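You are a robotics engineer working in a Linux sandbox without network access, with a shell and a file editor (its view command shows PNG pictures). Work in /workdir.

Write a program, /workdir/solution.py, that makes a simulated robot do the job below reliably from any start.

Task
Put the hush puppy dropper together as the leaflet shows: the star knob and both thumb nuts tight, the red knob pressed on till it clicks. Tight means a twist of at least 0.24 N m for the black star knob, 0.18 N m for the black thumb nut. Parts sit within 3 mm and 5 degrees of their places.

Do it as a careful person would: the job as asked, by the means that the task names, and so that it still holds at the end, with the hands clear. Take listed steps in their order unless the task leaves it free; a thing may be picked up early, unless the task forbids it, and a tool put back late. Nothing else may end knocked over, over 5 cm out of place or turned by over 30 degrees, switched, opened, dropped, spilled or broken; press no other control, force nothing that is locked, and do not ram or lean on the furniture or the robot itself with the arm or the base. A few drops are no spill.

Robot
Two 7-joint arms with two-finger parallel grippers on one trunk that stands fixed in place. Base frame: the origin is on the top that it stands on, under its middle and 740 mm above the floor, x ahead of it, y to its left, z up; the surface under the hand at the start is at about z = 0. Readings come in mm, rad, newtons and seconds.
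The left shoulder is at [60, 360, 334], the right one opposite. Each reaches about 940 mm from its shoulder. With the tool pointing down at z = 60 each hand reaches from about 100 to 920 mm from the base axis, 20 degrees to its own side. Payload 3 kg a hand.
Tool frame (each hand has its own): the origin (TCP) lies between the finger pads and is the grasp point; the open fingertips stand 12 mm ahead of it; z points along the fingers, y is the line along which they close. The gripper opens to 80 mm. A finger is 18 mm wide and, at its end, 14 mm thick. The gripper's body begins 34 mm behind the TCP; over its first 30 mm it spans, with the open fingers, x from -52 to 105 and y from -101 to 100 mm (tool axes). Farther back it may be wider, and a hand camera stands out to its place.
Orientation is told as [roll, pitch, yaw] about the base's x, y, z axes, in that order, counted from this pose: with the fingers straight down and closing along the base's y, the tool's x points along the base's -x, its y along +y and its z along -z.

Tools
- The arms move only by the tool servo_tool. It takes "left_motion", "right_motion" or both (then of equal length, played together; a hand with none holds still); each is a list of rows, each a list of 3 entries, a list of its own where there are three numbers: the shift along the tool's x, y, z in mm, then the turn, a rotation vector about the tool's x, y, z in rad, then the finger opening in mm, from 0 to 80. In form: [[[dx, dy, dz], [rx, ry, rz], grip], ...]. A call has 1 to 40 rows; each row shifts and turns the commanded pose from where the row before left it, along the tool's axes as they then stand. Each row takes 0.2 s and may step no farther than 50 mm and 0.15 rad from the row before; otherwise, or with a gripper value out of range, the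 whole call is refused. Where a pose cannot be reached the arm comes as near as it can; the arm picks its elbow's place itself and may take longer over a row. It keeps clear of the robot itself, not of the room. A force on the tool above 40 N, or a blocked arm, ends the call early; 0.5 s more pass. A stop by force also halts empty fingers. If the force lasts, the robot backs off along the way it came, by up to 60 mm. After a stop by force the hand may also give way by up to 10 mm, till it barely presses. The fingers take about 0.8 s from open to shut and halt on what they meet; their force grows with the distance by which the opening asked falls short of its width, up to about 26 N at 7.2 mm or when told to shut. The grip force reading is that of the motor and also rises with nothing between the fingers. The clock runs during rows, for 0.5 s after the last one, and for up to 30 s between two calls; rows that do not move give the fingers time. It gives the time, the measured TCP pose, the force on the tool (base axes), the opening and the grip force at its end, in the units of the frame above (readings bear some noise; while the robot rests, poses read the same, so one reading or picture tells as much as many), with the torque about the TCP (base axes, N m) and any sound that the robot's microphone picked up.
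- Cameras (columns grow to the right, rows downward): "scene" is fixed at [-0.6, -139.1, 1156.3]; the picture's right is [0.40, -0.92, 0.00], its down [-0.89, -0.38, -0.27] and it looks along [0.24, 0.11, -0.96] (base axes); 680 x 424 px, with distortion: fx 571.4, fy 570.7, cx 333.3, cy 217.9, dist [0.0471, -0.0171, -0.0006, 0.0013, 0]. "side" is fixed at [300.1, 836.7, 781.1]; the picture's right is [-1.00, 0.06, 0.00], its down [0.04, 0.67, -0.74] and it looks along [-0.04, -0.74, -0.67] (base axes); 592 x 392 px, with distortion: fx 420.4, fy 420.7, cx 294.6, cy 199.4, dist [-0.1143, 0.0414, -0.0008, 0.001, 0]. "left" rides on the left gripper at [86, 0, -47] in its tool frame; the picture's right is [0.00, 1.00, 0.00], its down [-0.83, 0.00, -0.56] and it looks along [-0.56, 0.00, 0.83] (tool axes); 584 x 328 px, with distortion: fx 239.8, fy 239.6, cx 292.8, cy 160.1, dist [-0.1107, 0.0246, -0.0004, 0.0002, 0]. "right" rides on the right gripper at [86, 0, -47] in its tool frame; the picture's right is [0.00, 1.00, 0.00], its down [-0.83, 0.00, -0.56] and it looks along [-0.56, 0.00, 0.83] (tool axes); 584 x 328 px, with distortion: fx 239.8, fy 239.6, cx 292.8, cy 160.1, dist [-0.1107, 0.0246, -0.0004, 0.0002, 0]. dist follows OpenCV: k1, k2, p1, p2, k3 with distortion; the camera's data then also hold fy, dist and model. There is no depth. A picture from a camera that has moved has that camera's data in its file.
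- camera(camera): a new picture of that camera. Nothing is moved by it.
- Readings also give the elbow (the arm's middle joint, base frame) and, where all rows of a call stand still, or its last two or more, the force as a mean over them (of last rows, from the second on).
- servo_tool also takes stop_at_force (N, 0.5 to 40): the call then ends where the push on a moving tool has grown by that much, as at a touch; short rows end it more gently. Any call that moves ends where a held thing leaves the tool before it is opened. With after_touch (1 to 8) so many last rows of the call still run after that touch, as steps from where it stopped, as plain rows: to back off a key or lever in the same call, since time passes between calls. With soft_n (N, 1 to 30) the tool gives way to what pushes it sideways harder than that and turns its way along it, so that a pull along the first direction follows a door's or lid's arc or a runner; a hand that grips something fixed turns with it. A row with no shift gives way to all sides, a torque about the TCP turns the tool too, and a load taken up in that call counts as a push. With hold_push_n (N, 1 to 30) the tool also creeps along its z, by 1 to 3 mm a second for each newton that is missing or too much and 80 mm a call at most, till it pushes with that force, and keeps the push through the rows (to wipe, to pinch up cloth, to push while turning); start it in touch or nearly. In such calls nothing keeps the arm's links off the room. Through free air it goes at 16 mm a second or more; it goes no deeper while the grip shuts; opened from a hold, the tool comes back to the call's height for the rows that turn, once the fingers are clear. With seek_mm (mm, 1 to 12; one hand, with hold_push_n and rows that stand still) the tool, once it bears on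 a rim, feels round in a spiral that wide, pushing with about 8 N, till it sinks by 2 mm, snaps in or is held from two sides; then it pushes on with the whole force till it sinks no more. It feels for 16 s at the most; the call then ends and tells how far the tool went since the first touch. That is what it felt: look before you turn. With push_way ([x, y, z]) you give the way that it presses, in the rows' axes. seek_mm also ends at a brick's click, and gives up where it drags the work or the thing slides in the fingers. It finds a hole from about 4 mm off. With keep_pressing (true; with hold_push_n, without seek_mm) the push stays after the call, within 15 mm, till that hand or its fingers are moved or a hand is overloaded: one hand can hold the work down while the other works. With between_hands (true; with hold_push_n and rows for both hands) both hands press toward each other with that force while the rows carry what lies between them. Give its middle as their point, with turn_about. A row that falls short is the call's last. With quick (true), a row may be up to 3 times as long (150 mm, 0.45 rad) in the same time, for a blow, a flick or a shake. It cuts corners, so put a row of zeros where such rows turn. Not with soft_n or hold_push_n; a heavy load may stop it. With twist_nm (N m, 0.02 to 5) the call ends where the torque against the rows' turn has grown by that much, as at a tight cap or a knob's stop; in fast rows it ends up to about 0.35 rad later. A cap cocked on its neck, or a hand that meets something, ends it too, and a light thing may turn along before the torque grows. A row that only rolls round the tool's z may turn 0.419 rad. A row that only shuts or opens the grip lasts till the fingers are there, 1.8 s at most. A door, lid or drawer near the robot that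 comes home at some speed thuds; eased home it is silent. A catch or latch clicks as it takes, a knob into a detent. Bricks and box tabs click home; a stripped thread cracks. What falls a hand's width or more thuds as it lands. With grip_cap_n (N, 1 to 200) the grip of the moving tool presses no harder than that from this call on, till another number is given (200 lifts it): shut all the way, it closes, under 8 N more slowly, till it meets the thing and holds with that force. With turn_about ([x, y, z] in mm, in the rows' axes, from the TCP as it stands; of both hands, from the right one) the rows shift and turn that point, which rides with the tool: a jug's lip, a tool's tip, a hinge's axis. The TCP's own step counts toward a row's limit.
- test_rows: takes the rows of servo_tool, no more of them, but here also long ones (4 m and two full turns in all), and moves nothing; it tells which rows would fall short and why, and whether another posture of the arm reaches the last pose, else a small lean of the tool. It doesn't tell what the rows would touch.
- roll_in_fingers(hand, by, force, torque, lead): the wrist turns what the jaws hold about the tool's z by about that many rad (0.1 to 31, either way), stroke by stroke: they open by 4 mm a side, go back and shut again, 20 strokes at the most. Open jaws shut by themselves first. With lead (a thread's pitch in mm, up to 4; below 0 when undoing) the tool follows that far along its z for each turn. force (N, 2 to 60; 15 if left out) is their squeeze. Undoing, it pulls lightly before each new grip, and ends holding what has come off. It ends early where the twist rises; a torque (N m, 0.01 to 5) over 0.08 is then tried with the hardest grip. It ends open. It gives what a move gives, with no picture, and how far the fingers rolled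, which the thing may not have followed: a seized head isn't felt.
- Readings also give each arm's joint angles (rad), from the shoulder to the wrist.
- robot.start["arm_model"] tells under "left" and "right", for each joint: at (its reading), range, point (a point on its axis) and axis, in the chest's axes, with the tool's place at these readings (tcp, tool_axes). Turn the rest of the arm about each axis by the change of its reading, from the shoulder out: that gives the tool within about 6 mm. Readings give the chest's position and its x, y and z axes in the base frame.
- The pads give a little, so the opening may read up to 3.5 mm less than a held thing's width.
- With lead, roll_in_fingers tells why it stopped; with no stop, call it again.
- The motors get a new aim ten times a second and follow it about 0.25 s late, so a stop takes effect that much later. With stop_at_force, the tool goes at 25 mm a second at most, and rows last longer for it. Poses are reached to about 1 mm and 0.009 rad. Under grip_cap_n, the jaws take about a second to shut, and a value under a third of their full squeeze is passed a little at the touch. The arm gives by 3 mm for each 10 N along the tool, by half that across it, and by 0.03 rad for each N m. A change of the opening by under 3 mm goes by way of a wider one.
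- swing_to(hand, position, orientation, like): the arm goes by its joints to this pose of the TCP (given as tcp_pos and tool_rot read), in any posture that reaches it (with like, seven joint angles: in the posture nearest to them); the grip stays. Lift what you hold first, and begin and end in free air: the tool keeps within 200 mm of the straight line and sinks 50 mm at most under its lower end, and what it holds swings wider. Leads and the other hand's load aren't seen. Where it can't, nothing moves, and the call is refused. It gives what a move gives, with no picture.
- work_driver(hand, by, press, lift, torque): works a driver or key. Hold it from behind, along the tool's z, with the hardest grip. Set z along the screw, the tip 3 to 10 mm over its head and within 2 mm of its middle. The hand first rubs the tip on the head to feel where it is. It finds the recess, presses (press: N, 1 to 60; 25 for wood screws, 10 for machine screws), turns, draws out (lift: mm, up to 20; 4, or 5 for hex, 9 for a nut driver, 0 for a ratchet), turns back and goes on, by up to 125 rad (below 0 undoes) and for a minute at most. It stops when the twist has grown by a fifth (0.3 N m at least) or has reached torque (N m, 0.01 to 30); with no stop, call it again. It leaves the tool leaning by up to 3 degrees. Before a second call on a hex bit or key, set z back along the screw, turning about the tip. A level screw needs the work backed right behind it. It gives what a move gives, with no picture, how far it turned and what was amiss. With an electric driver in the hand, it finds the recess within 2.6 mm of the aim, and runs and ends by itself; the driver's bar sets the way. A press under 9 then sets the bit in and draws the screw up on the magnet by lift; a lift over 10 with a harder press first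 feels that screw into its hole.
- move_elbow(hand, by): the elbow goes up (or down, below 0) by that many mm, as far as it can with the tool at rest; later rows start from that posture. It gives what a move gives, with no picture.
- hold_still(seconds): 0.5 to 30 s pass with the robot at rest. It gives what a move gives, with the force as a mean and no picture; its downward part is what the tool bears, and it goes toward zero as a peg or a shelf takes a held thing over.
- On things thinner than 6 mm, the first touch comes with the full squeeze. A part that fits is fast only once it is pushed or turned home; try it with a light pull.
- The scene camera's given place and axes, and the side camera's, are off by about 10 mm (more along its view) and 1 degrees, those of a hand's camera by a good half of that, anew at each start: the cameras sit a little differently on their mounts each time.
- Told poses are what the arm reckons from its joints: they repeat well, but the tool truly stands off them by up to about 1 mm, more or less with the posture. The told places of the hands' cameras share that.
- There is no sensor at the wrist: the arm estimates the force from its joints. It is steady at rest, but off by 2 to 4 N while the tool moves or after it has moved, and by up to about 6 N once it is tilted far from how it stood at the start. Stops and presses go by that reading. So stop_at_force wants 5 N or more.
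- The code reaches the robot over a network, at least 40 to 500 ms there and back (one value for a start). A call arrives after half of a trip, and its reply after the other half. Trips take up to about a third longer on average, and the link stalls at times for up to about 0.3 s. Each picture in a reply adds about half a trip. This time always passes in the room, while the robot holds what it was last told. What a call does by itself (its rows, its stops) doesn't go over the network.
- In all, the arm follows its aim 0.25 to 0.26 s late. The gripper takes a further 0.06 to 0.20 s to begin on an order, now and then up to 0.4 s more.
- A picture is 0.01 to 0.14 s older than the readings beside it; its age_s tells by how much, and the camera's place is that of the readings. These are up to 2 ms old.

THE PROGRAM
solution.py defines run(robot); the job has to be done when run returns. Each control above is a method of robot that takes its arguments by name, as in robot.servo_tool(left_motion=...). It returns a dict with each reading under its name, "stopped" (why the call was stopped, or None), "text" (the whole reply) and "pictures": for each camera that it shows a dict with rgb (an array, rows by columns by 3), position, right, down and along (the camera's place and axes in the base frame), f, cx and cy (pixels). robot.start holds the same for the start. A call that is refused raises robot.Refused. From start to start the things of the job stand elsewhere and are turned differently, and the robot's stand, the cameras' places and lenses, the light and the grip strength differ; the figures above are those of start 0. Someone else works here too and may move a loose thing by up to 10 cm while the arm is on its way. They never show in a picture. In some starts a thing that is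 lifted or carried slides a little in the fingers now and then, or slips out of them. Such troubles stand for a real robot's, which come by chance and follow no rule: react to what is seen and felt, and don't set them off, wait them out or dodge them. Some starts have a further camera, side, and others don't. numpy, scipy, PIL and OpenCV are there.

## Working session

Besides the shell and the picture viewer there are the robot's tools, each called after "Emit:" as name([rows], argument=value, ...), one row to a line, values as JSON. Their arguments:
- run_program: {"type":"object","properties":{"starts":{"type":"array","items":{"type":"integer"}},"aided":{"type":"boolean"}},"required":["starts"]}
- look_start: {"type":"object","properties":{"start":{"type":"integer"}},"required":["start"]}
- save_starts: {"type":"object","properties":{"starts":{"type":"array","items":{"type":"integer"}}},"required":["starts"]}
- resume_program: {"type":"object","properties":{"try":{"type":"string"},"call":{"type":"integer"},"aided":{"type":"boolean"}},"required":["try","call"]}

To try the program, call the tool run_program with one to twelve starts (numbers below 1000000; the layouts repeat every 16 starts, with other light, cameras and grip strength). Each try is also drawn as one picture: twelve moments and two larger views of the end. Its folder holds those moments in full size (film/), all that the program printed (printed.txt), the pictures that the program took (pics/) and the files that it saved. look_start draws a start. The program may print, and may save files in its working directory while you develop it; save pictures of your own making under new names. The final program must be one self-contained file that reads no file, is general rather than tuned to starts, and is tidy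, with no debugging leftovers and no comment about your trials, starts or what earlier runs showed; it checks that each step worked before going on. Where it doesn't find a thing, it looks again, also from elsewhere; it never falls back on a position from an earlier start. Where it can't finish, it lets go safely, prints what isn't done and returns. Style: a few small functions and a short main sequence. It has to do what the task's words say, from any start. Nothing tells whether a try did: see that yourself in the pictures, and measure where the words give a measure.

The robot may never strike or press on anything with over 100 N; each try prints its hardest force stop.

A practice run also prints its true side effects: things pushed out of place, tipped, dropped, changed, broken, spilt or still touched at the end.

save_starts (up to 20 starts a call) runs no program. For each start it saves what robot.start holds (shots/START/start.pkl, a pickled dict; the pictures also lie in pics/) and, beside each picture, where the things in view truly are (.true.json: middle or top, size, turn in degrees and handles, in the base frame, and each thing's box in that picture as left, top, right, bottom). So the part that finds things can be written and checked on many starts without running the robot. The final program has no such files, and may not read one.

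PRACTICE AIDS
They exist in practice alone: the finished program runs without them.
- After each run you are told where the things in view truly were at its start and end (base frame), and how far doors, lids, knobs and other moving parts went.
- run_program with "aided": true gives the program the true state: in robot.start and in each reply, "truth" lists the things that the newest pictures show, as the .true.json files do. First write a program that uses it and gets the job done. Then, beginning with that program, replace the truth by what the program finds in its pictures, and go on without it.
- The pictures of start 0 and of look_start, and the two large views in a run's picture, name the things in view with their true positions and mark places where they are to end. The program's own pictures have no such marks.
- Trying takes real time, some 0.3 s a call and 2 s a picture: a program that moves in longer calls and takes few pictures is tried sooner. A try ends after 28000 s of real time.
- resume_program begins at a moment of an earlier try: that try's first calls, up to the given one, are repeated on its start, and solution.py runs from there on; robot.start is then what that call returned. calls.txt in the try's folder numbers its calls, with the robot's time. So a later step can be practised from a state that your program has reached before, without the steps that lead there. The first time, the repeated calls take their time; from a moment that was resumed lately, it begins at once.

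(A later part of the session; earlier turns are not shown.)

```bash
cd /workdir && cat src/70_work.py 2>/dev/null || cat src/70_work*
```

```text
# ---------------------------------------------------------------- the work

def view_pose(x, y, heading, slant, distance=390):
    """The tool pose from which the camera looks at a place on the table, slanted towards the heading."""
    pose = turn(heading * Z) @ turn((0.6 - slant) * Y) @ DOWN
    return shift((x, y, 0) - apply(pose @ MOUNT, distance * Z)) @ pose


SURVEY = {
    "left": [(330, 480, 0, 0), (320, 560, 1.3, 0.35), (330, 250, 0.9, 0.3), (450, 150, -0.3, 0.5),
             (400, 480, -0.7, 0.3), (400, 400, -1.6, 0), (200, 100, -1, 0), (230, 150, -2.8, 0.6)],
    "right": [(330, -360, 0, 0), (370, -335, -1, 0.38), (450, -80, 0.3, 0.5), (420, -250, 1.6, 0),
              (200, 0, 1, 0), (280, 230, 1.6, 0.45), (260, -160, 2.8, 0.6)],
}

# A part goes to a place in the frame of the part that bears it. It enters the assembly at one height
# above that place and is let go at another, from which it falls, is screwed down or is pressed home.
Step = namedtuple("Step", "kind bearer place entry release")
STEPS = [
    Step("cup", "stand", (0, 0, 16), 5, 0),
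    Step("arm", "stand", (0, 0, 88), 16, 0),
    Step("star knob", "stand", (0, 105, 104), 13, 8),
    Step("nozzle", "arm", (0, 0, -18), 34, 0),
    Step("ring", "nozzle", (0, 0, 42), 14, 15),
    Step("hopper", "arm", (0, 0, 29), 15, 0),
    Step("plunger", "hopper", (0, 0, -12), 75, 0),
    Step("spring", "plunger", (0, 0, 60), 68, 8),
    Step("bridge", "hopper", (0, 0, 80), 37, 0),
    Step("thumb nut", "hopper", (70, 0, 90), 13, 5),
    Step("thumb nut", "hopper", (-70, 0, 90), 13, 5),
    Step("red knob", "plunger", (0, 0, 116), 12, 1),
]
# A thread's pitch, the hand's height over the seat and its stroke, and a twist in N m safely above the one asked for.
Thread = namedtuple("Thread", "pitch height stroke twist")
THREADS = {"star knob": Thread(1.5, 24, 1.2 * np.pi, 0.45), "thumb nut": Thread(1.0, 18, 4 / 3 * np.pi, 0.35)}
TRIES = 8


class Workshop:
    """The robot at work."""

    def __init__(self, robot):
        readings = dict(robot.start)
        self.arms, self.room = [Arm(robot, side, readings) for side in ("left", "right")], Room()
        self.planner = Planner(self.arms, self.room)
        self.travel, self.random = self.planner.travel, np.random.default_rng(0)
        self.step, self.taken_at = STEPS[0], None

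    def tour(self, arm):
        """An arm's pictures of the table; once its camera is calibrated, from a little elsewhere each time."""
        views, scatter = [], np.multiply((25, 25, 0.2, 0.05), arm.mount is not MOUNT)
        for aim in SURVEY[arm.side]:
            poses = np.array([view_pose(*self.random.normal(aim, share * scatter)) for share in (1, 1, 1, 0)])
            costs = self.planner.reaching(arm, poses)
            try:
                self.travel(arm, poses[costs <= costs[-1] + 0.1][0])
                views.append(arm.look())
            except Setback as setback:
                print(f"A view was left out: {setback}")
        return views

    def survey(self):
        """Looks over the whole table and finds the parts that are still needed."""
        room, views = self.room, []
        for arm in self.arms:
            seen = self.tour(arm)
            if arm.mount is MOUNT:
                arm.mount = calibrate(seen)
                print("mount", arm.side, arm.mount[:3, 3]); keep("mount", arm.side, arm.mount)  # dev
            views += [View(view.picture, view.tool, view.opening, arm.mount) for view in seen]
        self.follow_stand(views)
        earlier, room.loose = room.loose, []
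        self.find_missing(views)
        for part in earlier:
            if self.lacking(part.kind) and not overlap(part, room.things()):
                room.loose.append(part)
        self.add_pegs()
        room.chart(views)

    def lacking(self, kind):
        needed = ["stand"] + [step.kind for step in STEPS]
        return needed.count(kind) - sum(part.kind == kind for part in self.room.things())

    def follow_stand(self, views):
        """Finds the assembly anew if it is no longer where it was."""
        seated = self.room.seated
        if seated and support(seated, views) < 0.3:
            changes = [np.eye(4)] + [stand.pose @ inverse(seated[0].pose) for _, stand in find("stand", views, [])]
            best = max(changes, key=lambda change: support([part.moved(change) for part in seated], views))
            print("follow stand", support(seated, views), best[:3, 3])  # dev
            move(seated, best)

    def find_missing(self, views):
        room = self.room
        for kind in LOOKS:
            for _ in range(self.lacking(kind)):
                matches = find(kind, views, room.loose + room.seated)
                matches += [(0.8 * score, part) for score, part in self.find_on_seat(kind, views, room.seated)]
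                for score, part in sorted(matches, key=lambda found: -found[0])[:1]:
                    print("found", kind, "%.2f" % score, versus(part))  # dev
                    if score > 0.72 * LOOKS[kind].sure:
                        (room.seated if kind == "stand" else room.loose).append(part)

    def find_on_seat(self, kind, views, others):
        """Poses on or just over its place that the part now being fitted could have, each with its likeness."""
        if kind != self.step.kind or not self.room.seated:
            return []
        seats = [self.seat(self.step, height) for height in {0, self.step.release}]
        turns = angles(20)[:4] if kind == "star knob" else [0]
        parts = [settle(Part(kind, seat @ turn(angle * Z)), views, others) for seat, angle in product(seats, turns)]
        return [(likeness(part, views, others), part) for part in parts if self.sits(part, self.step.release)]

    def sits(self, part, height):
        """Whether this is the part being fitted and on its place, or not much more than this height above it."""
        seats = self.seat(self.step) @ spins(part.kind)
        x, y, z = part.centre - apply(seats[norm(seats - part.pose, axis=(1, 2)).argmin()], part.shape.centre)
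        highest = 3.5 + height * (part.kind != "ring")
        return part.kind == self.step.kind and np.hypot(x, y) < 4 and -4 < z < highest and lean(part.pose) < 0.17

    def add_pegs(self):
        """The yellow pegs hardly show on their board, so they are placed by the parts that sit on them."""
        origins = {part.kind: part.pose[:3, 3] for part in self.room.loose}
        if not self.room.fixtures and {"ring", "plunger"} <= set(origins):
            x, y, _ = origins["plunger"] - origins["ring"]
            if abs(np.hypot(x, y) - np.hypot(85, 80)) < 5:
                heading = np.arctan2(y, x) - np.arctan2(80, 85)
                self.room.fixtures.append(Part("pegs", shift((*origins["ring"][:2], 8)) @ turn(heading * Z)))

    def next_step(self, kind):
        return [step for step in STEPS if step.kind == kind][sum(part.kind == kind for part in self.room.seated)]

    def bearer(self, step):
        return next((part for part in self.room.seated if part.kind == step.bearer), None)

    def seat(self, step, height=0):
        base = self.bearer(step).pose if self.bearer(step) else self.seat(self.next_step(step.bearer))
        return base @ shift(step.place + height * Z)

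    def look_round(self, arm, spread, count=2):
        """So many pictures from places round the hand's pose, and a last one from the pose itself."""
        home, views = arm.pose, []
        sideways = unit(home[:3, 1] * (1, 1, 0))
        for way in (sideways, -sideways, np.cross(sideways, Z), np.cross(Z, sideways)):
            goal = shift(spread * (way + 0.3 * Z)) @ home
            if len(views) < count and self.planner.is_free(arm, goal):
                arm.glide(goal)
                views.append(arm.look())
        arm.glide(home)
        return views + [arm.look()]

    def approach(self, step, avoid):
        """Brings a hand close to a loose part and measures it there; gives it and, if it needs one, a plan."""
        for tolerance in (1.5, 2.5, 4, 6):
            if not any(part.kind == step.kind for part in self.room.loose):
                self.survey()
            part = next((part for part in self.room.loose if part.kind == step.kind), None)
            if part is None:
                raise Setback(f"the {step.kind} is not to be seen")
            if self.sits(part, step.release):
                return part, None
            plan = self.planner.choose(part, self.seat(step, step.release), avoid)
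            if not plan.cost < BLOCKED:
                self.room.loose.remove(part)
                raise Setback(f"no hand can get at the {part.kind}")
            avoid.append(plan)
            plan.arm.opening = 80.0
            self.travel(plan.arm, plan.pose @ plan.grasp @ shift(-STAND_OFF * Z))
            views, others = self.look_round(plan.arm, 60, 3), self.room.things(part)
            seen = settle(Part(part.kind, plan.pose), views, others, (10, 6, 4, 3, 2))
            print("seen", part.kind, "%.2f" % likeness(seen, views, others), seen.centre - part.centre, versus(seen)); keep("seen", seen.kind, seen.pose)  # dev
            if likeness(seen, views, others) < 0.65 * LOOKS[part.kind].sure:
                self.room.loose.remove(part)
                self.find_missing(views)
            else:
                moved, part.pose = norm(seen.skin - Part(part.kind, plan.pose).skin, axis=1).max(), seen.pose
                if moved < (6 if plan.cost < 6 else tolerance):
                    return part, plan
            avoid.pop()
        raise Setback(f"the {step.kind} is not where it seemed to be")

    def take_hold(self, part, plan):
        arm, hold, tool = plan.arm, plan.hold, self.planner.grasp_pose(plan, part)
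        arm.hold, arm.opening = hold, hold.opening
        arm.glide(tool @ shift(-35 * Z), step=12)
        touched = arm.feel(tool @ shift(-8 * Z)) or arm.feel(tool)
        if touched and norm(arm.pose - tool) > hold.shortfall:
            raise Setback(f"the fingers met something on their way to the {part.kind}")
        print("at grasp", (inverse(tool) @ arm.pose)[:3, 3])  # dev
        arm.grip(0)
        print("gripped", arm.width, arm.reading("grasp_force"), arm.reading("ft_force"))  # dev
        if not arm.has_hold():
            raise Setback(f"the fingers missed the {part.kind}")
        arm.load = part.moved(shift(-(inverse(arm.pose) @ tool)[1, 3] * Y) @ inverse(arm.pose))
        self.room.loose.remove(part)
        self.taken_at, arm.readings["sounds"] = part.pose, ""

    def let_go(self, arm):
        """Opens the fingers and backs off."""
        if arm.load:
            self.room.loose.insert(0, arm.load.moved(arm.pose))
        arm.load = None
        arm.grip(arm.hold.opening)
        arm.hold = None
        arm.glide(arm.pose @ shift(-np.clip(CEILING - arm.pose[2, 3], 0, STAND_OFF) * Z), step=12)
        arm.opening = 80.0

    def put_down(self, arm):
        """Sets the held part on a free spot from which it can be fitted."""
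        part, step = arm.load.moved(arm.pose), self.next_step(arm.load.kind)
        _, fitter = self.planner.fitter(part, self.seat(step, step.release))
        [cost], [target] = self.planner.resting(arm, arm.hold, inverse(arm.load.pose)[None], part, fitter)
        print("put down", cost, target[:3, 3], np.degrees(lean(target)))  # dev
        if not cost < BLOCKED:
            target = self.taken_at
        self.travel(arm, shift(50 * Z) @ target @ inverse(arm.load.pose))
        arm.measure_load(arm.look())
        arm.glide(shift(20 * Z) @ target @ inverse(arm.load.pose), step=10)
        arm.feel(shift(-4 * Z) @ target @ inverse(arm.load.pose), 5)
        self.let_go(arm)

    def free_hands(self):
        for arm in self.arms:
            if arm.load:
                self.put_down(arm)
            elif arm.hold:
                self.let_go(arm)

    def adjust(self, parts, views, slack, reaches=(4, 3, 2)):
        """Corrects the poses of parts that move as one."""
        change = fit(parts, views, slack, [other for other in self.room.things() if other not in parts], reaches)
        print("  adjust", parts[0].kind, len(parts), apply(change, parts[-1].centre) - parts[-1].centre, "%.2f" % support([p.moved(change) for p in parts], views, [other for other in self.room.things() if other not in parts]), versus(parts[0].moved(change)))  # dev
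        move(parts, change)

    def measure_assembly(self, step, views):
        """Measures the whole assembly, then the part that bears this step, as the parts have some play."""
        seated = self.room.seated
        move(seated, shift(-seated[0].pose[2, 3] * Z))
        self.adjust(seated, views, (5, 5, 1e-3, 1e-4, 1e-4, 0.05), (8, 5, 4))
        self.adjust(seated, views, (2, 2, 0.5, 1e-4, 1e-4, 0.02), (3, 2))
        self.follow_stand(views)
        slack = (2, 2, 0.3, 0.05, 0.05, 1e-4) if step.bearer == "plunger" else (0.7, 0.7, 0.2, 1e-4, 1e-4, 0.01)
        self.adjust([self.bearer(step)], views, slack)
        keep("assembly", [(p.kind, p.pose) for p in self.room.seated])  # dev

    def insert(self, arm, step):
        """Lowers the held part onto its place."""
        seat = self.seat(step, step.release)
        [cost], [target] = self.planner.seating(arm, arm.hold, inverse(arm.load.pose)[None], seat)
        if not cost < BLOCKED:
            raise Setback(f"the {step.kind} cannot be seated as it is held")

        def above(height):
            return self.seat(step, height) @ inverse(seat) @ target @ inverse(arm.load.pose)

        def is_in():
            print("felt", (arm.pose - above(0))[:3, 3], arm.reading("ft_force"))  # dev
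            return (arm.pose - above(step.release))[2, 3] < 4.5

        self.travel(arm, above(step.entry + 40))
        for _ in range(3):
            views = self.look_round(arm, 45)
            arm.measure_load(views[-1])
            self.measure_assembly(step, views)
            arm.glide(above(step.entry + 14), step=15)
            arm.glide(above(step.entry + 6), step=4)
            arm.feel(above(step.release - 3))
            if not is_in():
                arm.push(10, seek_mm=3)
            if is_in():
                return
            arm.glide(shift((above(step.entry + 40) - arm.pose)[2, 3] * Z) @ arm.pose, step=8)
        raise Setback(f"the {step.kind} does not go in")

    def inspect(self, arm, step, part, height=0):
        """Looks whether a part sits on its place, or at most at this height above it."""
        views, others = self.look_round(arm, 50), self.room.things(part)
        self.measure_assembly(step, views)
        seen = settle(part, views, others)
        matches = [(likeness(seen, views, others), seen)] + self.find_on_seat(part.kind, views, others)
        score, seen = max(matches, key=lambda found: found[0] + 0.05 * self.sits(found[1], height))
        part.pose = seen.pose
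        print("seated", part.kind, (part.pose - self.seat(step))[:3, 3], "%.2f" % score, versus(part)); keep("seated", part.kind, part.pose)  # dev
        return score > 0.45 * LOOKS[part.kind].sure and self.sits(part, height)

    def lift(self, part, plan):
        self.take_hold(part, plan)
        plan.arm.glide(shift(50 * Z) @ plan.arm.pose, step=10)
        plan.arm.measure_load(plan.arm.look())

    def make_room(self, step, avoid):
        """Moves a part away that this step's part would shut in; tells whether there was none."""
        coming = Part(step.kind, self.seat(step))
        for part in self.room.loose:
            near = part.kind != step.kind and norm((part.centre - coming.centre)[:2]) < 220
            if near and self.planner.access(part, coming) > self.planner.access(part) + 2.5:
                print("make room", part.kind, part.centre)  # dev
                self.room.loose.sort(key=lambda other: other is not part)
                self.lift(*self.approach(self.next_step(part.kind), avoid))
                return False
        return True

    def place(self, step, avoid):
        """Takes the step's part one move nearer to its place; tells whether it is there."""
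        part, plan = self.approach(step, avoid)
        if not plan:
            self.room.loose.remove(part)
            self.room.seated.append(part)
            return True
        arm = plan.arm
        if part.kind == "ring" and any(norm(part.centre - pegs.pose[:3, 3]) < 15 for pegs in self.room.fixtures):
            # The peg inside the ring leaves the fingers only its very edge, so it is first moved to a level spot.
            way = self.planner.short_hop(plan, part)
            self.take_hold(part, plan)
            avoid.pop()
            arm.glide(*way, step=10)
            self.let_go(arm)
            return False
        self.lift(part, plan)
        avoid.pop()
        if not plan.direct:
            return False
        self.insert(arm, step)
        self.let_go(arm)
        if not self.inspect(arm, step, self.room.loose[0], step.release):
            raise Setback(f"the {step.kind} does not sit right")
        self.room.seated.append(self.room.loose.pop(0))
        return True

    def tighten(self, step):
        """Screws the part that was placed last down, stroke by stroke, until it resists with the wanted twist."""
        part, thread, hold, seat = self.room.seated[-1], THREADS[step.kind], usual_hold(step.kind), self.seat(step)
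        grasps = hold.grasps[0][hold.grasps[1] < 0.01]
        grasps[:, 2, 3] = thread.height
        tools = shift(seat[:3, 3]) @ turn(turn_vector(part.pose) * Z) @ spins(part.kind) @ grasps[:, None]
        arm, start = self.planner.handiest(tools.reshape(-1, 4, 4), thread.stroke / 2)
        axis, period, snug = apply(inverse(start), seat[:3, 3]), 2 * np.pi / len(spins(part.kind)), False
        arm.opening = hold.opening
        self.travel(arm, shift(40 * Z) @ start)
        arm.hold = hold
        if arm.feel(start) and norm(arm.pose - start) > 3:
            raise Setback(f"the fingers met something on their way to the {part.kind}")
        for _ in range(24):
            arm.grip(0)
            probe("shut", arm, part)  # dev
            if not arm.has_hold():
                raise Setback(f"the fingers missed the {part.kind}")
            if snug and arm.roll(1.0, thread.pitch, axis, 0.05, twist_nm=thread.twist):
                probe("tight", arm, part)  # dev
                self.let_go(arm)
                return self.inspect(arm, step, part)
            snug = not snug and arm.roll(thread.stroke, thread.pitch, axis, twist_nm=0.25)
            probe(f"turn {bool(snug)}", arm, part)  # dev
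            arm.grip(hold.opening)
            angle = (turn_vector(inverse(start) @ arm.pose)[2] + 1) % (2 * np.pi) - 1
            back = period * round(angle / period)
            arm.roll(-back, thread.pitch, axis)
            arm.glide(start @ turn((angle - back) * Z, axis))
        raise Setback(f"the {part.kind} does not get tight")

    def press_home(self, step):
        """Presses the knob down with the shut fingers, no harder than it takes to make it click."""
        part = self.room.seated[-1]
        crown = (*part.centre[:2], self.seat(step, 50)[2, 3])
        arm, top = self.planner.handiest(shift(crown) @ spins(part.kind) @ DOWN)
        self.travel(arm, shift(45 * Z) @ top)
        arm.grip(0)
        arm.glide(shift(12 * Z) @ top, step=10)
        arm.feel(shift(-6 * Z) @ top, 8)
        probe(f"touch {arm.sounds}", arm, part)  # dev
        for force in (13, 19, 25):
            if not arm.heard_click():
                arm.push(force, 10)
                probe(f"press {force} {arm.sounds}", arm, part)  # dev
        arm.glide(shift(45 * Z) @ top, step=10)
        arm.opening = 80.0
        return self.inspect(arm, step, part) and arm.heard_click()

    def persist(self, action, step, *more):
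        """Repeats an action until it has worked."""
        for _ in range(TRIES):
            try:
                self.free_hands()
                if action(step, *more):
                    return
            except Setback as setback:
                print(f"Setback with the {step.kind}: {setback}")
        raise Setback(f"the {step.kind} could not be fitted")

    def find_stand(self, _step):
        if not self.room.seated:
            self.survey()
        return bool(self.room.seated)

    def assemble(self, step):
        self.step = step
        self.persist(self.find_stand, step)
        if step.kind in ("arm", "hopper"):
            self.persist(self.make_room, step, [])
        self.persist(self.place, step, [])
        if step.kind in THREADS:
            self.persist(self.tighten, step)
        elif step.kind == "red knob":
            self.persist(self.press_home, step)

    def stand_clear(self):
        """Puts down what is still held and takes the hands away from the work."""
        try:
            self.free_hands()
            for arm in self.arms:
                self.planner.park(arm)
        except Setback as setback:
            print(f"The hands are not parked: {setback}")


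def run(robot):
    workshop, to_do = Workshop(robot), list(STEPS)
    try:
        while to_do:
            workshop.assemble(to_do[0])
            to_do.pop(0)
        print("The dropper is assembled.")
    except Setback as setback:
        print(f"Stopped, as {setback}. Not done: {', '.join(step.kind for step in to_do)}.")
    workshop.stand_clear()
```

```bash
cd /workdir && cat src/10_head* src/20_shapes* src/50_arm*
```

```text
"""Assembles the hush puppy dropper in the order of its leaflet.

The hand cameras are calibrated on a survey of the table. Parts are found by fitting
their shapes to the pictures, and are measured again before each grasp, in the hand
and once seated. Lengths are in mm, angles in rad, poses are 4 x 4 matrices.
"""
from collections import namedtuple
from functools import cache, cached_property
from itertools import combinations, product

import cv2
import numpy as np
from scipy import ndimage
from scipy.optimize import least_squares
from scipy.spatial import cKDTree
from scipy.spatial.distance import cdist
from scipy.spatial.transform import Rotation
from scipy.special import expit

X, Y, Z = np.eye(3)
DOWN = np.diag([-1.0, 1.0, -1.0, 1.0])
norm = np.linalg.norm


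class Setback(Exception):
    """An action did not have the intended result."""


class Refusal(Setback):
    """The robot did not take an order."""


# ---------------------------------------------------------------- geometry

def frame(axes, origin):
    axes, origin = np.asarray(axes, float), np.asarray(origin, float)
    pose = np.zeros(np.broadcast_shapes(axes.shape[:-2], origin.shape[:-1]) + (4, 4))
    pose[..., :3, :3], pose[..., :3, 3], pose[..., 3, 3] = axes, origin, 1
    return pose


def shift(offset):
    return frame(np.eye(3), offset)


def turn(vector, about=(0, 0, 0)):
    axes = Rotation.from_rotvec(vector).as_matrix()
    return frame(axes, about - axes @ about)


def turn_vector(pose):
    return Rotation.from_matrix(pose[..., :3, :3]).as_rotvec()


def inverse(pose):
    return np.linalg.inv(pose)


def apply(pose, points):
    return np.asarray(points) @ pose[:3, :3].T + pose[:3, 3]


def unit(vectors):
    return vectors / np.maximum(norm(vectors, axis=-1, keepdims=True), 1e-9)


def angles(count):
    return np.arange(count) * 2 * np.pi / count


def lean(pose):
    """The angle between a pose's z axis and the vertical."""
    return np.arccos(np.clip(pose[..., 2, 2], -1, 1))


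def between(start, end, fractions):
    """Poses on the straight way from start to end."""
    fractions = np.asarray(fractions)[..., None]
    poses = start @ turn(fractions * turn_vector(inverse(start) @ end))
    poses[..., :3, 3] += fractions * (end[:3, 3] - start[:3, 3])
    return poses


def steps(start, end, length, angle):
    """The way from start to end, cut into steps of at most this length and angle."""
    change = inverse(start) @ end
    count = int(max(norm(change[:3, 3]) / length, norm(turn_vector(change)) / angle)) + 1
    return between(start, end, np.arange(1, count + 1) / count)


# ---------------------------------------------------------------- shapes

def circle(radius, turns=angles(36)):
    return np.column_stack([radius * np.cos(turns), radius * np.sin(turns)])


def rectangle(x0, x1, y0, y1):
    return np.array([(x0, y0), (x1, y0), (x1, y1), (x0, y1)], float)


def loft(*levels):
    """A solid through counter-clockwise outlines, given as (outline, z) from the bottom up."""
    return np.array([np.column_stack([outline, np.full(len(outline), z)]) for outline, z in levels])


def prism(outline, z0, z1):
    return loft((outline, z0), (outline, z1))


def block(x0, x1, y0, y1, z0, z1):
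    return prism(rectangle(x0, x1, y0, y1), z0, z1)


def bevelled(x0, x1, y0, y1, z0, z1, bevel):
    inner = rectangle(x0 + bevel, x1 - bevel, y0 + bevel, y1 - bevel).repeat(2, axis=0)
    out = -np.roll(circle(bevel, angles(4)).repeat(2, axis=0), -1, axis=0)
    return loft((inner + out / 100, z0), (inner + out, z0 + bevel), (inner + out, z1 - bevel), (inner + out / 100, z1))


def turned(*profile, at=(0, 0)):
    return loft(*[(circle(radius) + at, z) for radius, z in profile])


def edge_pieces(solid, outward):
    """Short pieces of a solid's edges: middle, extent and the normals of both faces."""
    around, upward = np.roll(solid, -1, 1) - solid, np.diff(solid, axis=0)
    sides = outward * unit(np.cross(around[:-1] + around[1:], upward))
    cap = np.broadcast_to(Z, sides[:1].shape)
    faces = np.concatenate([-cap, sides, cap])
    edges = np.concatenate([np.stack([solid, around, faces[:-1], faces[1:]], 2),
                            np.stack([solid[:-1], upward, np.roll(sides, 1, 1), sides], 2)])
    for start, extent, first, second in edges.reshape(-1, 4, 3):
        count = int(norm(extent) / 2.5) + 1
        for index in range(count):
            yield start + extent * (index + 0.5) / count, extent / count, first, second


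class Shape:
    """A rigid shape: its edges, the 1 mm cells that it fills and points on its surface."""

    def __init__(self, *solids, hollows=()):
        corners = np.concatenate([solid.reshape(-1, 3) for solid in solids])
        self.low = np.floor(corners.min(0)) - 1
        self.cells = np.zeros(np.ceil(corners.max(0) - self.low).astype(int) + 1, bool)
        for solid, filled in [(s, True) for s in solids] + [(h, False) for h in hollows]:
            self._fill(solid, filled)
        self.edges = self._exposed([piece for solid in solids for piece in edge_pieces(solid, 1)]
                                   + [piece for hollow in hollows for piece in edge_pieces(hollow, -1)])
        self.centre = np.argwhere(self.cells).mean(0) + self.low + 0.5
        self.radius = norm(corners - self.centre, axis=1).max()
        skin = np.argwhere(self.cells & ~ndimage.binary_erosion(self.cells))
        skin = np.random.default_rng(0).permutation(skin)
        self.skin = skin[np.sort(np.unique(skin // 4, axis=0, return_index=True)[1])] + self.low + 0.5

    def _fill(self, solid, filled):
        solid = solid - self.low
        for lower, upper in zip(solid, solid[1:]):
            for level in range(round(lower[0, 2]), round(upper[0, 2])):
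                share = np.clip((level + 0.5 - lower[0, 2]) / (upper[0, 2] - lower[0, 2]), 0, 1)
                outline = 5 * (lower + share * (upper - lower))[:, 1::-1]
                fine = np.zeros(5 * np.array(self.cells.shape[:2]), np.uint8)
                cv2.fillPoly(fine, [outline.astype(np.int32)], 1)
                self.cells[fine[2::5, 2::5] > 0, level] = filled

    def _exposed(self, pieces):
        """The edge pieces that are not buried, each with a point in the air beside it."""
        middle, extent, first, second = np.array(pieces).transpose(1, 0, 2)
        first[self.contains(middle + 1.2 * unit(first + second))] *= -1
        beside = middle + 1.2 * unit(first + second)
        return np.array([middle, extent, first, second, beside])[:, ~self.contains(beside)]

    def contains(self, points):
        index = np.moveaxis((points - self.low).astype(np.int32), -1, 0)
        return self.cells.ravel()[np.ravel_multi_index(index, self.cells.shape, mode="clip")]

    def hides(self, points, eye):
        """Which points cannot be seen from the eye; both are given in the shape's frame."""
        ways = unit(eye - points)
        nearest = ((self.centre - points) * ways).sum(1)
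        near = norm(points + np.maximum(nearest, 0)[:, None] * ways - self.centre, axis=1) < self.radius
        along = np.maximum(nearest[near] - self.radius, 0)[:, None] + np.arange(0, 2 * self.radius, 2.0)
        near[near] = self.contains(points[near, None] + along[..., None] * ways[near, None]).any(1)
        return near


def arm_outline():
    half = np.vstack([circle(26, np.linspace(-1.48, -0.39, 7)), [(49.6, -9.8), (49.6, 9.8)],
                      circle(26, np.linspace(0.39, 0.82, 3)), [(17.7, 123.6)]])
    return np.vstack([half, half[::-1] * (-1, 1)])


def star_outline(mean_radius, lobe):
    return circle(mean_radius + lobe * np.cos(5 * angles(60)), angles(60))


def ball_profile(radius, height):
    return [(radius * np.cos(a), height + radius * np.sin(a)) for a in np.linspace(-0.86, 1.25, 11)]


SHAPES = {
    "stand": Shape(
        bevelled(-65, 65, -60, 130, 0, 16, 1.5), bevelled(-15, 15, 90, 120, 12, 88, 1.8),
        block(-9.8, 9.8, 95.2, 114.8, 88, 103.4), turned((3.8, 103), (3.8, 116.2), (2.8, 117.2), at=(0, 105)),
        loft((rectangle(-7, 7, 89, 90), 41), (rectangle(-7, 7, 28, 90), 80), (rectangle(-7, 7, 28, 90), 88)),
        turned((34, 16), (34, 20.5)), hollows=[turned((28, 16), (31, 20.5))]),
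    "cup": Shape(turned((26.5, 0), (28.5, 26)), hollows=[turned((23.7, 3), (25.4, 26))]),
    "arm": Shape(
        prism(arm_outline(), 0, 16), *[turned((2.7, 16), (2.7, 38), (1.2, 44), at=(x, 0)) for x in (-38.8, 38.8)],
        hollows=[turned((16.6, 0), (16.6, 15), (17.6, 16)), block(-10.6, 10.6, 94.4, 115.6, 0, 16)]),
    "star knob": Shape(
        turned((13.5, 0), (13.5, 15.5)),
        loft((star_outline(17.8, 2.05), 15.5), (star_outline(17.8, 2.05), 24.5), (star_outline(14.95, 1.45), 28)),
        hollows=[turned((4.3, 0), (4.3, 15))]),
    "nozzle": Shape(
        turned((12.7, 0), (15.9, 10), (15.9, 34), (23, 34), (23, 42), (15, 42), (15, 53), (13.4, 56)),
        hollows=[turned((9, 0), (10.2, 56))]),
    "ring": Shape(turned((23.5, 0), (23.5, 5)), hollows=[turned((15.5, 0), (15.5, 5))]),
    "hopper": Shape(
        turned((24, 0), (24, 6), (19.5, 6), (19.5, 14), (52, 50), (52, 80)),
        block(51, 82, -13, 13, 68, 80), block(-82, -51, -13, 13, 68, 80), block(-38, 38, -7, 7, 0, 6),
        *[turned((3, 80), (3, 103), at=(x, 0)) for x in (-70, 70)],
        *[turned((8, 0), (8, 6), at=(x, 0)) for x in (-38.8, 38.8)],
        hollows=[turned((15.6, 0), (15.6, 15), (49, 51), (49, 80))]),
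    "plunger": Shape(turned((6, 0), (9, 6), (9, 18), (14, 19), (14, 26), (7, 34), (6, 34), (6, 55), (10.5, 55),
                            (10.5, 59), (6, 59), (6, 116), (3.5, 116), (3.5, 125), (2, 128))),
    "spring": Shape(turned((9.7, 0), (9.7, 32.5)), hollows=[turned((7.2, 0), (7.2, 32.5))]),
    "bridge": Shape(block(-82, 82, -12, 12, 0, 10),
                    hollows=[turned((r, 0), (r, 10), at=(x, 0)) for x, r in ((-70, 3.6), (0, 6.7), (70, 3.6))]),
    "thumb nut": Shape(turned((8.7, 0), (8.7, 4), (13.6, 4), (13.8, 9), (13.3, 14)), hollows=[turned((3.3, 0), (3.3, 14))]),
    "red knob": Shape(turned((10.4, 0), *ball_profile(16, 22.4)), hollows=[turned((3.7, 0), (3.7, 13))]),
    "pegs": Shape(
        turned((19, 0), (19, 7)), turned((7, 0), (7, 20), at=(0, 80)), turned((6, 0), (6, 12), at=(90, 0)),
        turned((14, 0), (14, 18), at=(85, 80)), *[block(-68, -32, y - 4, y + 4, 0, 8) for y in (-43, 33)]),
    "pads": Shape(block(-7.9, 8.7, 39.7, 49.3, -5, 9.9), block(-7.9, 8.7, -49.3, -39.7, -5, 9.9)),
    "finger": Shape(loft((rectangle(-13, 13, 10, 29), -40), (rectangle(-13, 13, 10, 29), -24),
                         (rectangle(-10.5, 10.5, -2, 19), -9), (rectangle(-10, 10, -2, 16), 13))),
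}
REVERSIBLE = ("ring", "spring", "bridge")


# ---------------------------------------------------------------- the arms

HAND_SPHERES = np.array([(0, 0, -170, 85), (0, 0, -120, 85), (0, 70, -65, 62), (0, -70, -65, 62), (80, 0, -60, 68)])
SPHERE_RADII = np.append(np.repeat([105, 98, 95], 6), HAND_SPHERES[:, 3])


class Arm:
    """One arm with its gripper and camera. load is the part that it has in a hold, posed in the tool's frame."""

    def __init__(self, robot, side, readings):
        self.robot, self.side, self.readings = robot, side, readings
        self.mount, self.opening, self.load, self.hold = MOUNT, 80.0, None, None
        model = readings["arm_model"][side]
        chest = frame(np.transpose(readings["chest axes"]), readings["chest position"])
        self.zero, self.limits = np.array(model["at"]), np.transpose(model["range"])
        self.points, self.axes = apply(chest, model["point"]), unit(model["axis"] @ chest[:3, :3].T)
        self.zero_pose = chest @ frame(np.transpose(model["tool_axes"]), model["tcp"])
        self.sense = np.sign(self.axes[0, 2])

    def chain(self, joints):
        """For rows of joint angles: the tool poses, and each joint's point and axis."""
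        pose, points, axes = np.tile(np.eye(4), (len(joints), 1, 1)), [], []
        for angle, point, axis in zip((joints - self.zero).T, self.points, self.axes):
            points.append(pose[:, :3, :3] @ point + pose[:, :3, 3])
            axes.append(pose[:, :3, :3] @ axis)
            pose = pose @ turn(angle[:, None] * axis, point)
        return pose @ self.zero_pose, np.stack(points, 1), np.stack(axes, 1)

    def solve(self, goals, joints, rounds):
        """The joint angles nearest to the given ones for tool poses, and whether these are reached."""
        for _ in range(rounds):
            pose, points, axes = self.chain(joints)
            error = np.hstack([(goals - pose)[:, :3, 3], 250 * turn_vector(goals @ inverse(pose))])
            effect = np.concatenate([np.cross(axes, pose[:, None, :3, 3] - points), 250 * axes], 2)
            step = effect @ np.linalg.solve(effect.transpose(0, 2, 1) @ effect + 400 * np.eye(6), error[..., None])
            step = step[..., 0] / np.maximum(abs(step).max(1) / 0.25, 1)
            joints = np.clip(joints + step, self.limits[0] + 0.1, self.limits[1] - 0.1)
        return joints, norm(error, axis=1) < 1

    def postures(self, goals):
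        """Elbow-up joint angles for tool poses, and whether these are reached."""
        wrist = goals[:, :3, 3] - 200 * goals[:, :3, 2] - self.points[0]
        bearing = np.arctan2(wrist[:, 1], wrist[:, 0])
        yaw = np.arctan2(-goals[:, 1, 0] - goals[:, 0, 1], goals[:, 1, 1] - goals[:, 0, 0])
        joints, middle = np.tile([0, 0, 0, 2.3, 0, 0.85, 0], (len(goals), 1)), self.limits[:, 6].mean()
        joints[:, 0] = self.sense * bearing
        joints[:, 6] = (self.sense * (bearing - yaw) - middle + np.pi) % (2 * np.pi) + middle - np.pi
        return self.solve(goals, joints, 40)

    def track(self, ways, joints):
        """The joint angles with which the arm follows rows of tool poses, starting from the given ones."""
        course = [np.broadcast_to(joints, (len(ways), 7))]
        for goals in ways.swapaxes(0, 1):
            course.append(self.solve(goals, course[-1], 6)[0])
        return np.stack(course[1:], 1)

    def spare_angles(self, joints):
        return np.minimum(joints - self.limits[0], self.limits[1] - joints)

    def spheres(self, joints):
        """The middles of the spheres that stand for the upper arm, forearm, wrist and hand."""
        poses, points, _ = self.chain(joints)
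        links = np.linspace(points[:, [1, 3, 4]], points[:, [3, 4, 6]], 6, axis=2).reshape(len(joints), -1, 3)
        return np.hstack([links, HAND_SPHERES[:, :3] @ poses[:, :3, :3].transpose(0, 2, 1) + poses[:, None, :3, 3]])

    def elbow_edge(self, joints):
        """The least y that the elbow takes up."""
        _, points, axes = self.chain(joints)
        return points[:, 3, 1] - 60 * abs(axes[:, 3, 1]) - 65

    def reading(self, name):
        return np.array(self.readings[f"{self.side}_{name}"], float)

    @property
    def pose(self):
        return frame(Rotation.from_euler("xyz", self.reading("tool_rot")).as_matrix(), self.reading("tcp_pos")) @ DOWN

    @property
    def joints(self):
        return self.reading("joint angles")

    @property
    def sounds(self):
        """What has been heard since a part was last picked up."""
        return self.readings.get("sounds", "")

    def heard_click(self):
        return "snap" in self.sounds or "click" in self.sounds

    @property
    def width(self):
        return float(self.reading("gripper_width"))

    def call(self, tool, **arguments):
        try:
            reply = getattr(self.robot, tool)(**arguments)
        except self.robot.Refused as refusal:
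            raise Refusal(f"{tool} was refused ({refusal})") from refusal
        self.readings.update(reply, sounds=f"{self.sounds} {reply.get('heard') or ''}".strip())
        if self.load and self.width < self.hold.width / 2:
            self.load = None
            raise Setback(f"the {self.hold.kind} slipped out of the fingers")
        return reply

    def rows(self, poses):
        changes = inverse([self.pose, *poses[:-1]]) @ poses
        return [[change[:3, 3].tolist(), turn_vector(change).tolist(), self.opening] for change in changes]

    def servo(self, poses, **options):
        return self.call("servo_tool", **{f"{self.side}_motion": self.rows(poses)}, **options)

    def can_follow(self, *goals):
        return "every row is in reach" in self.call("test_rows", **{f"{self.side}_motion": self.rows(goals)})["text"]

    def follow(self, goals, step, **options):
        """Moves straight from goal to goal and tells what stopped it. A load that only slides does not."""
        poses = np.concatenate([steps(start, end, step, 0.12) for start, end in zip((self.pose, *goals), goals)])
        for first in range(0, len(poses), 40):
            stop = self.servo(poses[first:first + 40], **options)["stopped"]
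            if stop and "left the tool" in stop:
                return self.follow(poses[norm(poses - self.pose, axis=(1, 2)).argmin():], step, **options)
            if stop:
                return stop
        return None

    def glide(self, *goals, step=35):
        """Moves through free air."""
        if stop := self.follow(goals, step):
            raise Setback(f"the {self.side} hand was stopped ({stop})")

    def feel(self, goal, force=6):
        """Moves straight and slowly; tells whether a touch ended the move."""
        return bool(self.follow([goal], 2.5, stop_at_force=force))

    def push(self, force, rows=5, **options):
        """Presses straight down with this force."""
        return self.servo([self.pose] * rows, hold_push_n=force, push_way=(-self.pose[2, :3]).tolist(), **options)

    def swing(self, goal, joints):
        orientation = Rotation.from_matrix((goal @ DOWN)[:3, :3]).as_euler("xyz")
        reply = self.call("swing_to", hand=self.side, position=goal[:3, 3].tolist(),
                          orientation=orientation.tolist(), like=joints.tolist())
        if reply["stopped"]:
            raise Setback(f"the {self.side} arm was stopped ({reply['stopped']})")

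    def grip(self, opening):
        self.opening = float(opening)
        self.servo([self.pose] * 2, grip_cap_n=200)

    def has_hold(self):
        return max(self.hold.width - 6, self.hold.width / 2) < self.width < self.hold.width + 4

    def roll(self, angle, pitch, about, speed=0.4, **options):
        """Turns the hand about an axis along its fingers, following a thread; tells what stopped it."""
        count = int(abs(angle) / speed) + 1
        rows = [[[0, 0, pitch * angle / count / 2 / np.pi], [0, 0, angle / count], self.opening]] * count
        return self.call("servo_tool", **{f"{self.side}_motion": rows}, turn_about=[*about[:2], 0], **options)["stopped"]

    def look(self):
        self.call("hold_still", seconds=0.5)
        picture = self.call("camera", camera=self.side)["pictures"][self.side]
        return View(picture, self.pose, self.width, self.mount, self.load)

    def measure_load(self, view):
        """Corrects the load's pose if it has sunk or turned between the pads."""
        plumb = turn(np.arctan2(view.tool[2, 0], -view.tool[2, 2]) * Y) @ shift(-5 * Z)
        views, load = [View(view.picture, plumb, view.opening, self.mount)], self.load.moved(plumb)

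        def fitted(part, slack, reaches):
            return part.moved(fit([part], views, slack, (), reaches, pivot=np.zeros(3)))

        # One picture tells the distance of a small part badly, and little at all about the spring's faint outline.
        sideways, proof = 5 if load.shape.radius > 60 else 0.15, 0.17 if load.kind == "spring" else 0.06
        firm = fitted(load, (0.2, 0.3, 0.3, 0.005, 0.01, 0.005), (4, 3, 2))
        options = [(support([firm], views) + proof, firm)]
        for drop, angle in product((0, 3.5, 7), (0, -0.12, 0.12)):
            slid = fitted(firm.moved(shift(drop * Z) @ turn(angle * Y)), (sideways, 0.3, 5, 0.005, 0.2, 0.01), (8, 5, 3, 2))
            options.append((support([slid], views) - norm(slid.skin - firm.skin, axis=1).mean() / 100, slid))
        before = self.load  # dev
        self.load = max(options, key=lambda option: option[0])[1].moved(inverse(plumb))
        print("load", self.load.centre - before.centre, np.degrees(turn_vector(self.load.pose @ inverse(before.pose))), "%.2f -> %.2f" % (options[0][0] - proof, max(o[0] for o in options[1:])), versus(self.load.moved(self.pose))); keep("load", load.kind, self.pose @ self.load.pose, self.pose @ before.pose)  # dev


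# ---------------------------------------------------------------- free space

def hand_boxes(width, opening):
    """The hand's half on tool +y as boxes: lower and upper corners, and the gap wanted round each."""
    inner, outer = width / 2, opening / 2
    boxes = np.array([(-9.5, inner, -9, 9.5, outer + 15, 10.5, 3), (-11, inner, -17, 11, outer + 22, -9, 4),
                      (-12, inner + 6, -34, 12, outer + 27, -17, 4), (-32, 0, -110, 32, 103, -34, 8),
                      (-52, 0, -95, 105, 22, -34, 8), (-55, 0, -210, 55, 55, -110, 20)])
    return boxes[:, :3], boxes[:, 3:6], boxes[:, 6]


def hand_gaps(boxes, tool, points):
    """The distances of points from the hand, in units of the wanted gap."""
    low, high, wanted = boxes
    local = (points - tool[:3, 3]) @ tool[:3, :3]
    local[:, 1] = abs(local[:, 1])
    near = (local[:, 2] < 22) & (local[:, 1] < 130) & (abs(local[:, 0] - 20) < 120)
    gaps, local = np.full(len(points), 9.0), local[near, None]
    gaps[near] = (norm(local - np.clip(local, low, high), axis=2) / wanted).min(1)
    return gaps


def gap_cost(gaps):
    return 2 * np.exp(-2 * np.maximum(gaps, 0)) + BLOCKED * (gaps < 0.15)


def column(x, y, radii, heights):
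    levels = np.arange(10, heights[-1], 15)
    return turned(*zip(np.interp(levels, heights, radii), levels), at=(x, y)).reshape(-1, 3)


BLOCKED = 100
CEILING, RIGHT_WALL = 390, -540
HAND_UNDERSIDE = np.array([*product((0,), (-50, 0, 50), (12,)), *product((-40, 40), (-100, -50, 0, 50, 100), (-34, -110)),
                           *product((105,), (0,), (-34, -95)), *product((-60, 60), (-60, 60), (-170, -250, -330))])
TRUNK = np.vstack([column(0, 0, (50, 48, 0), (0, 130, 165)), column(-60, 0, (26, 26), (0, 800)),
                   *[column(60, y, (78, 60, 65, 105, 105, 60), (0, 140, 220, 290, 370, 410)) for y in (360, -360)]])


class Room:
    """What is known of the table: loose and seated parts, the boards, and space not seen to be free."""

    def __init__(self):
        self.loose, self.seated, self.fixtures = [], [], []
        self.floor, self.bare = np.zeros(TABLE.shape[:2]), np.zeros(TABLE.shape[:2], bool)
        self.unseen, self.risk = np.zeros((0, 3)), np.zeros(0)

    def things(self, without=None):
        return [part for part in self.loose + self.seated + self.fixtures if part is not without]

    def chart(self, views):
        """Maps the boards and the bare table, and clears the space through which they were seen."""
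        outlines = [part.skin for part in self.loose + self.seated]
        patches, _ = ndimage.label(top_view(views, "ground", 4, outlines) > 0.6)
        self.bare = ndimage.binary_fill_holes(patches == np.bincount(patches[patches > 0]).argmax())
        yellow = ndimage.binary_opening(self.bare * top_view(views, "yellow", 8, outlines) > 0.5, iterations=2)
        patches, count = ndimage.label(ndimage.binary_dilation(yellow, iterations=5))
        self.floor[:] = 0
        for label in range(1, count + 1):
            cv2.fillConvexPoly(self.floor, cv2.convexHull(np.argwhere((yellow * patches).T == label)), 8)
        cells = TABLE[::3, ::3][~self.bare[::3, ::3], None] + np.arange(20, 280, 15)[:, None] * Z
        free = np.zeros(cells.shape[:2], bool)
        for view in views:
            ground = cv2.morphologyEx(view.colours["ground"] * view.clear, cv2.MORPH_OPEN, np.ones((7, 7)))
            landing = view.eye + (cells - view.eye) * view.eye[2] / np.maximum(view.eye - cells, 1)[..., 2:]
            free |= (self.lookup(self.bare, landing) > 0) & (sample(ground, view.project(cells)) > 128)
        self.unseen, marks = cells[free.cumsum(1) == 0], landmarks(views)
        marks = marks[self.lookup(self.bare, marks) == 0]
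        beneath = (marks[:, None] - np.arange(10, 280, 15)[:, None] * Z).reshape(-1, 3)
        self.risk = 0.004 + 0.3 * np.exp(-self.unseen[:, 2] / 30) + 3 * (cKDTree(beneath).query(self.unseen)[0] < 18)

    @staticmethod
    def lookup(chart, points):
        return sample(chart.astype(np.float32), (points - TABLE[0, 0])[..., 1::-1] / CELL)

    def skins(self, without=None):
        return np.vstack([np.zeros((0, 3)), *[part.skin for part in self.things(without)]])

    def obstacles(self, without=None):
        return np.vstack([TRUNK, self.skins(without)])

    def crowding(self, tools, width, opening, without=None):
        """A cost for each tool pose that grows as the hand nears anything."""
        boxes = low, high, wanted = hand_boxes(width, opening)
        corners = np.array([np.where(pick, low, high) * (1, side, 1) for *pick, side in product(*[(0, 1)] * 3, (1, -1))])
        middle, spread = tools[:, :3, 3].mean(0), norm(np.ptp(tools[:, :3, 3], axis=0)) + 260
        solid, near = self.obstacles(without), norm(self.unseen - middle, axis=1) < spread
        solid, unseen, risk, costs = solid[norm(solid - middle, axis=1) < spread], self.unseen[near], self.risk[near], []
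        for tool in tools:
            placed = apply(tool, corners)
            gap = ((placed[..., 2] - self.lookup(self.floor, placed)) / wanted).min()
            costs.append(gap_cost(2 * gap) + gap_cost((TABLE[-1, 0, 0] - placed[..., 0].max()) / 20))
            if costs[-1] < BLOCKED:
                costs[-1] += gap_cost(hand_gaps(boxes, tool, solid).min(initial=9))
                costs[-1] += risk[hand_gaps(boxes, tool, unseen) < 1].sum()
        return np.array(costs)

    def headroom(self, tools, load):
        """How far each tool pose has to rise for the hand and its load to be well above everything."""
        cloud = np.vstack([self.skins(), self.unseen[(self.risk > 1) | (self.unseen[:, 2] < 90)]])
        tops = np.full(TABLE.shape[:2], 35.0 if load else 140.0 if self.bare.any() else 250.0)
        cells = np.ravel_multi_index(((cloud - TABLE[0, 0])[:, :2].T / CELL).astype(int), tops.shape, mode="clip")
        np.maximum.at(tops.ravel(), cells, cloud[:, 2])
        body = np.vstack([HAND_UNDERSIDE, load.skin[:100]]) if load else HAND_UNDERSIDE
        placed = body @ tools[:, :3, :3].transpose(0, 2, 1) + tools[:, None, :3, 3]
        return (self.lookup(ndimage.maximum_filter(tops, 17), placed) + 35 - placed[..., 2]).max(1)

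    def distance_to_tall(self, spots, without):
        cloud = np.vstack([self.obstacles(without), self.unseen])
        return cKDTree(cloud[cloud[:, 2] > 45, :2]).query(spots[:, :2])[0]

    def free_spots(self, radius, without):
        """Places on the table or a board with this much level, empty room round them."""
        empty = self.bare & (ndimage.morphological_gradient(self.floor, 3) == 0)
        spots = (TABLE + self.floor[..., None] * Z)[ndimage.distance_transform_edt(empty) * CELL > min(radius, 50)]
        return spots[cKDTree(self.obstacles(without)[:, :2]).query(spots[:, :2])[0] > radius]
```

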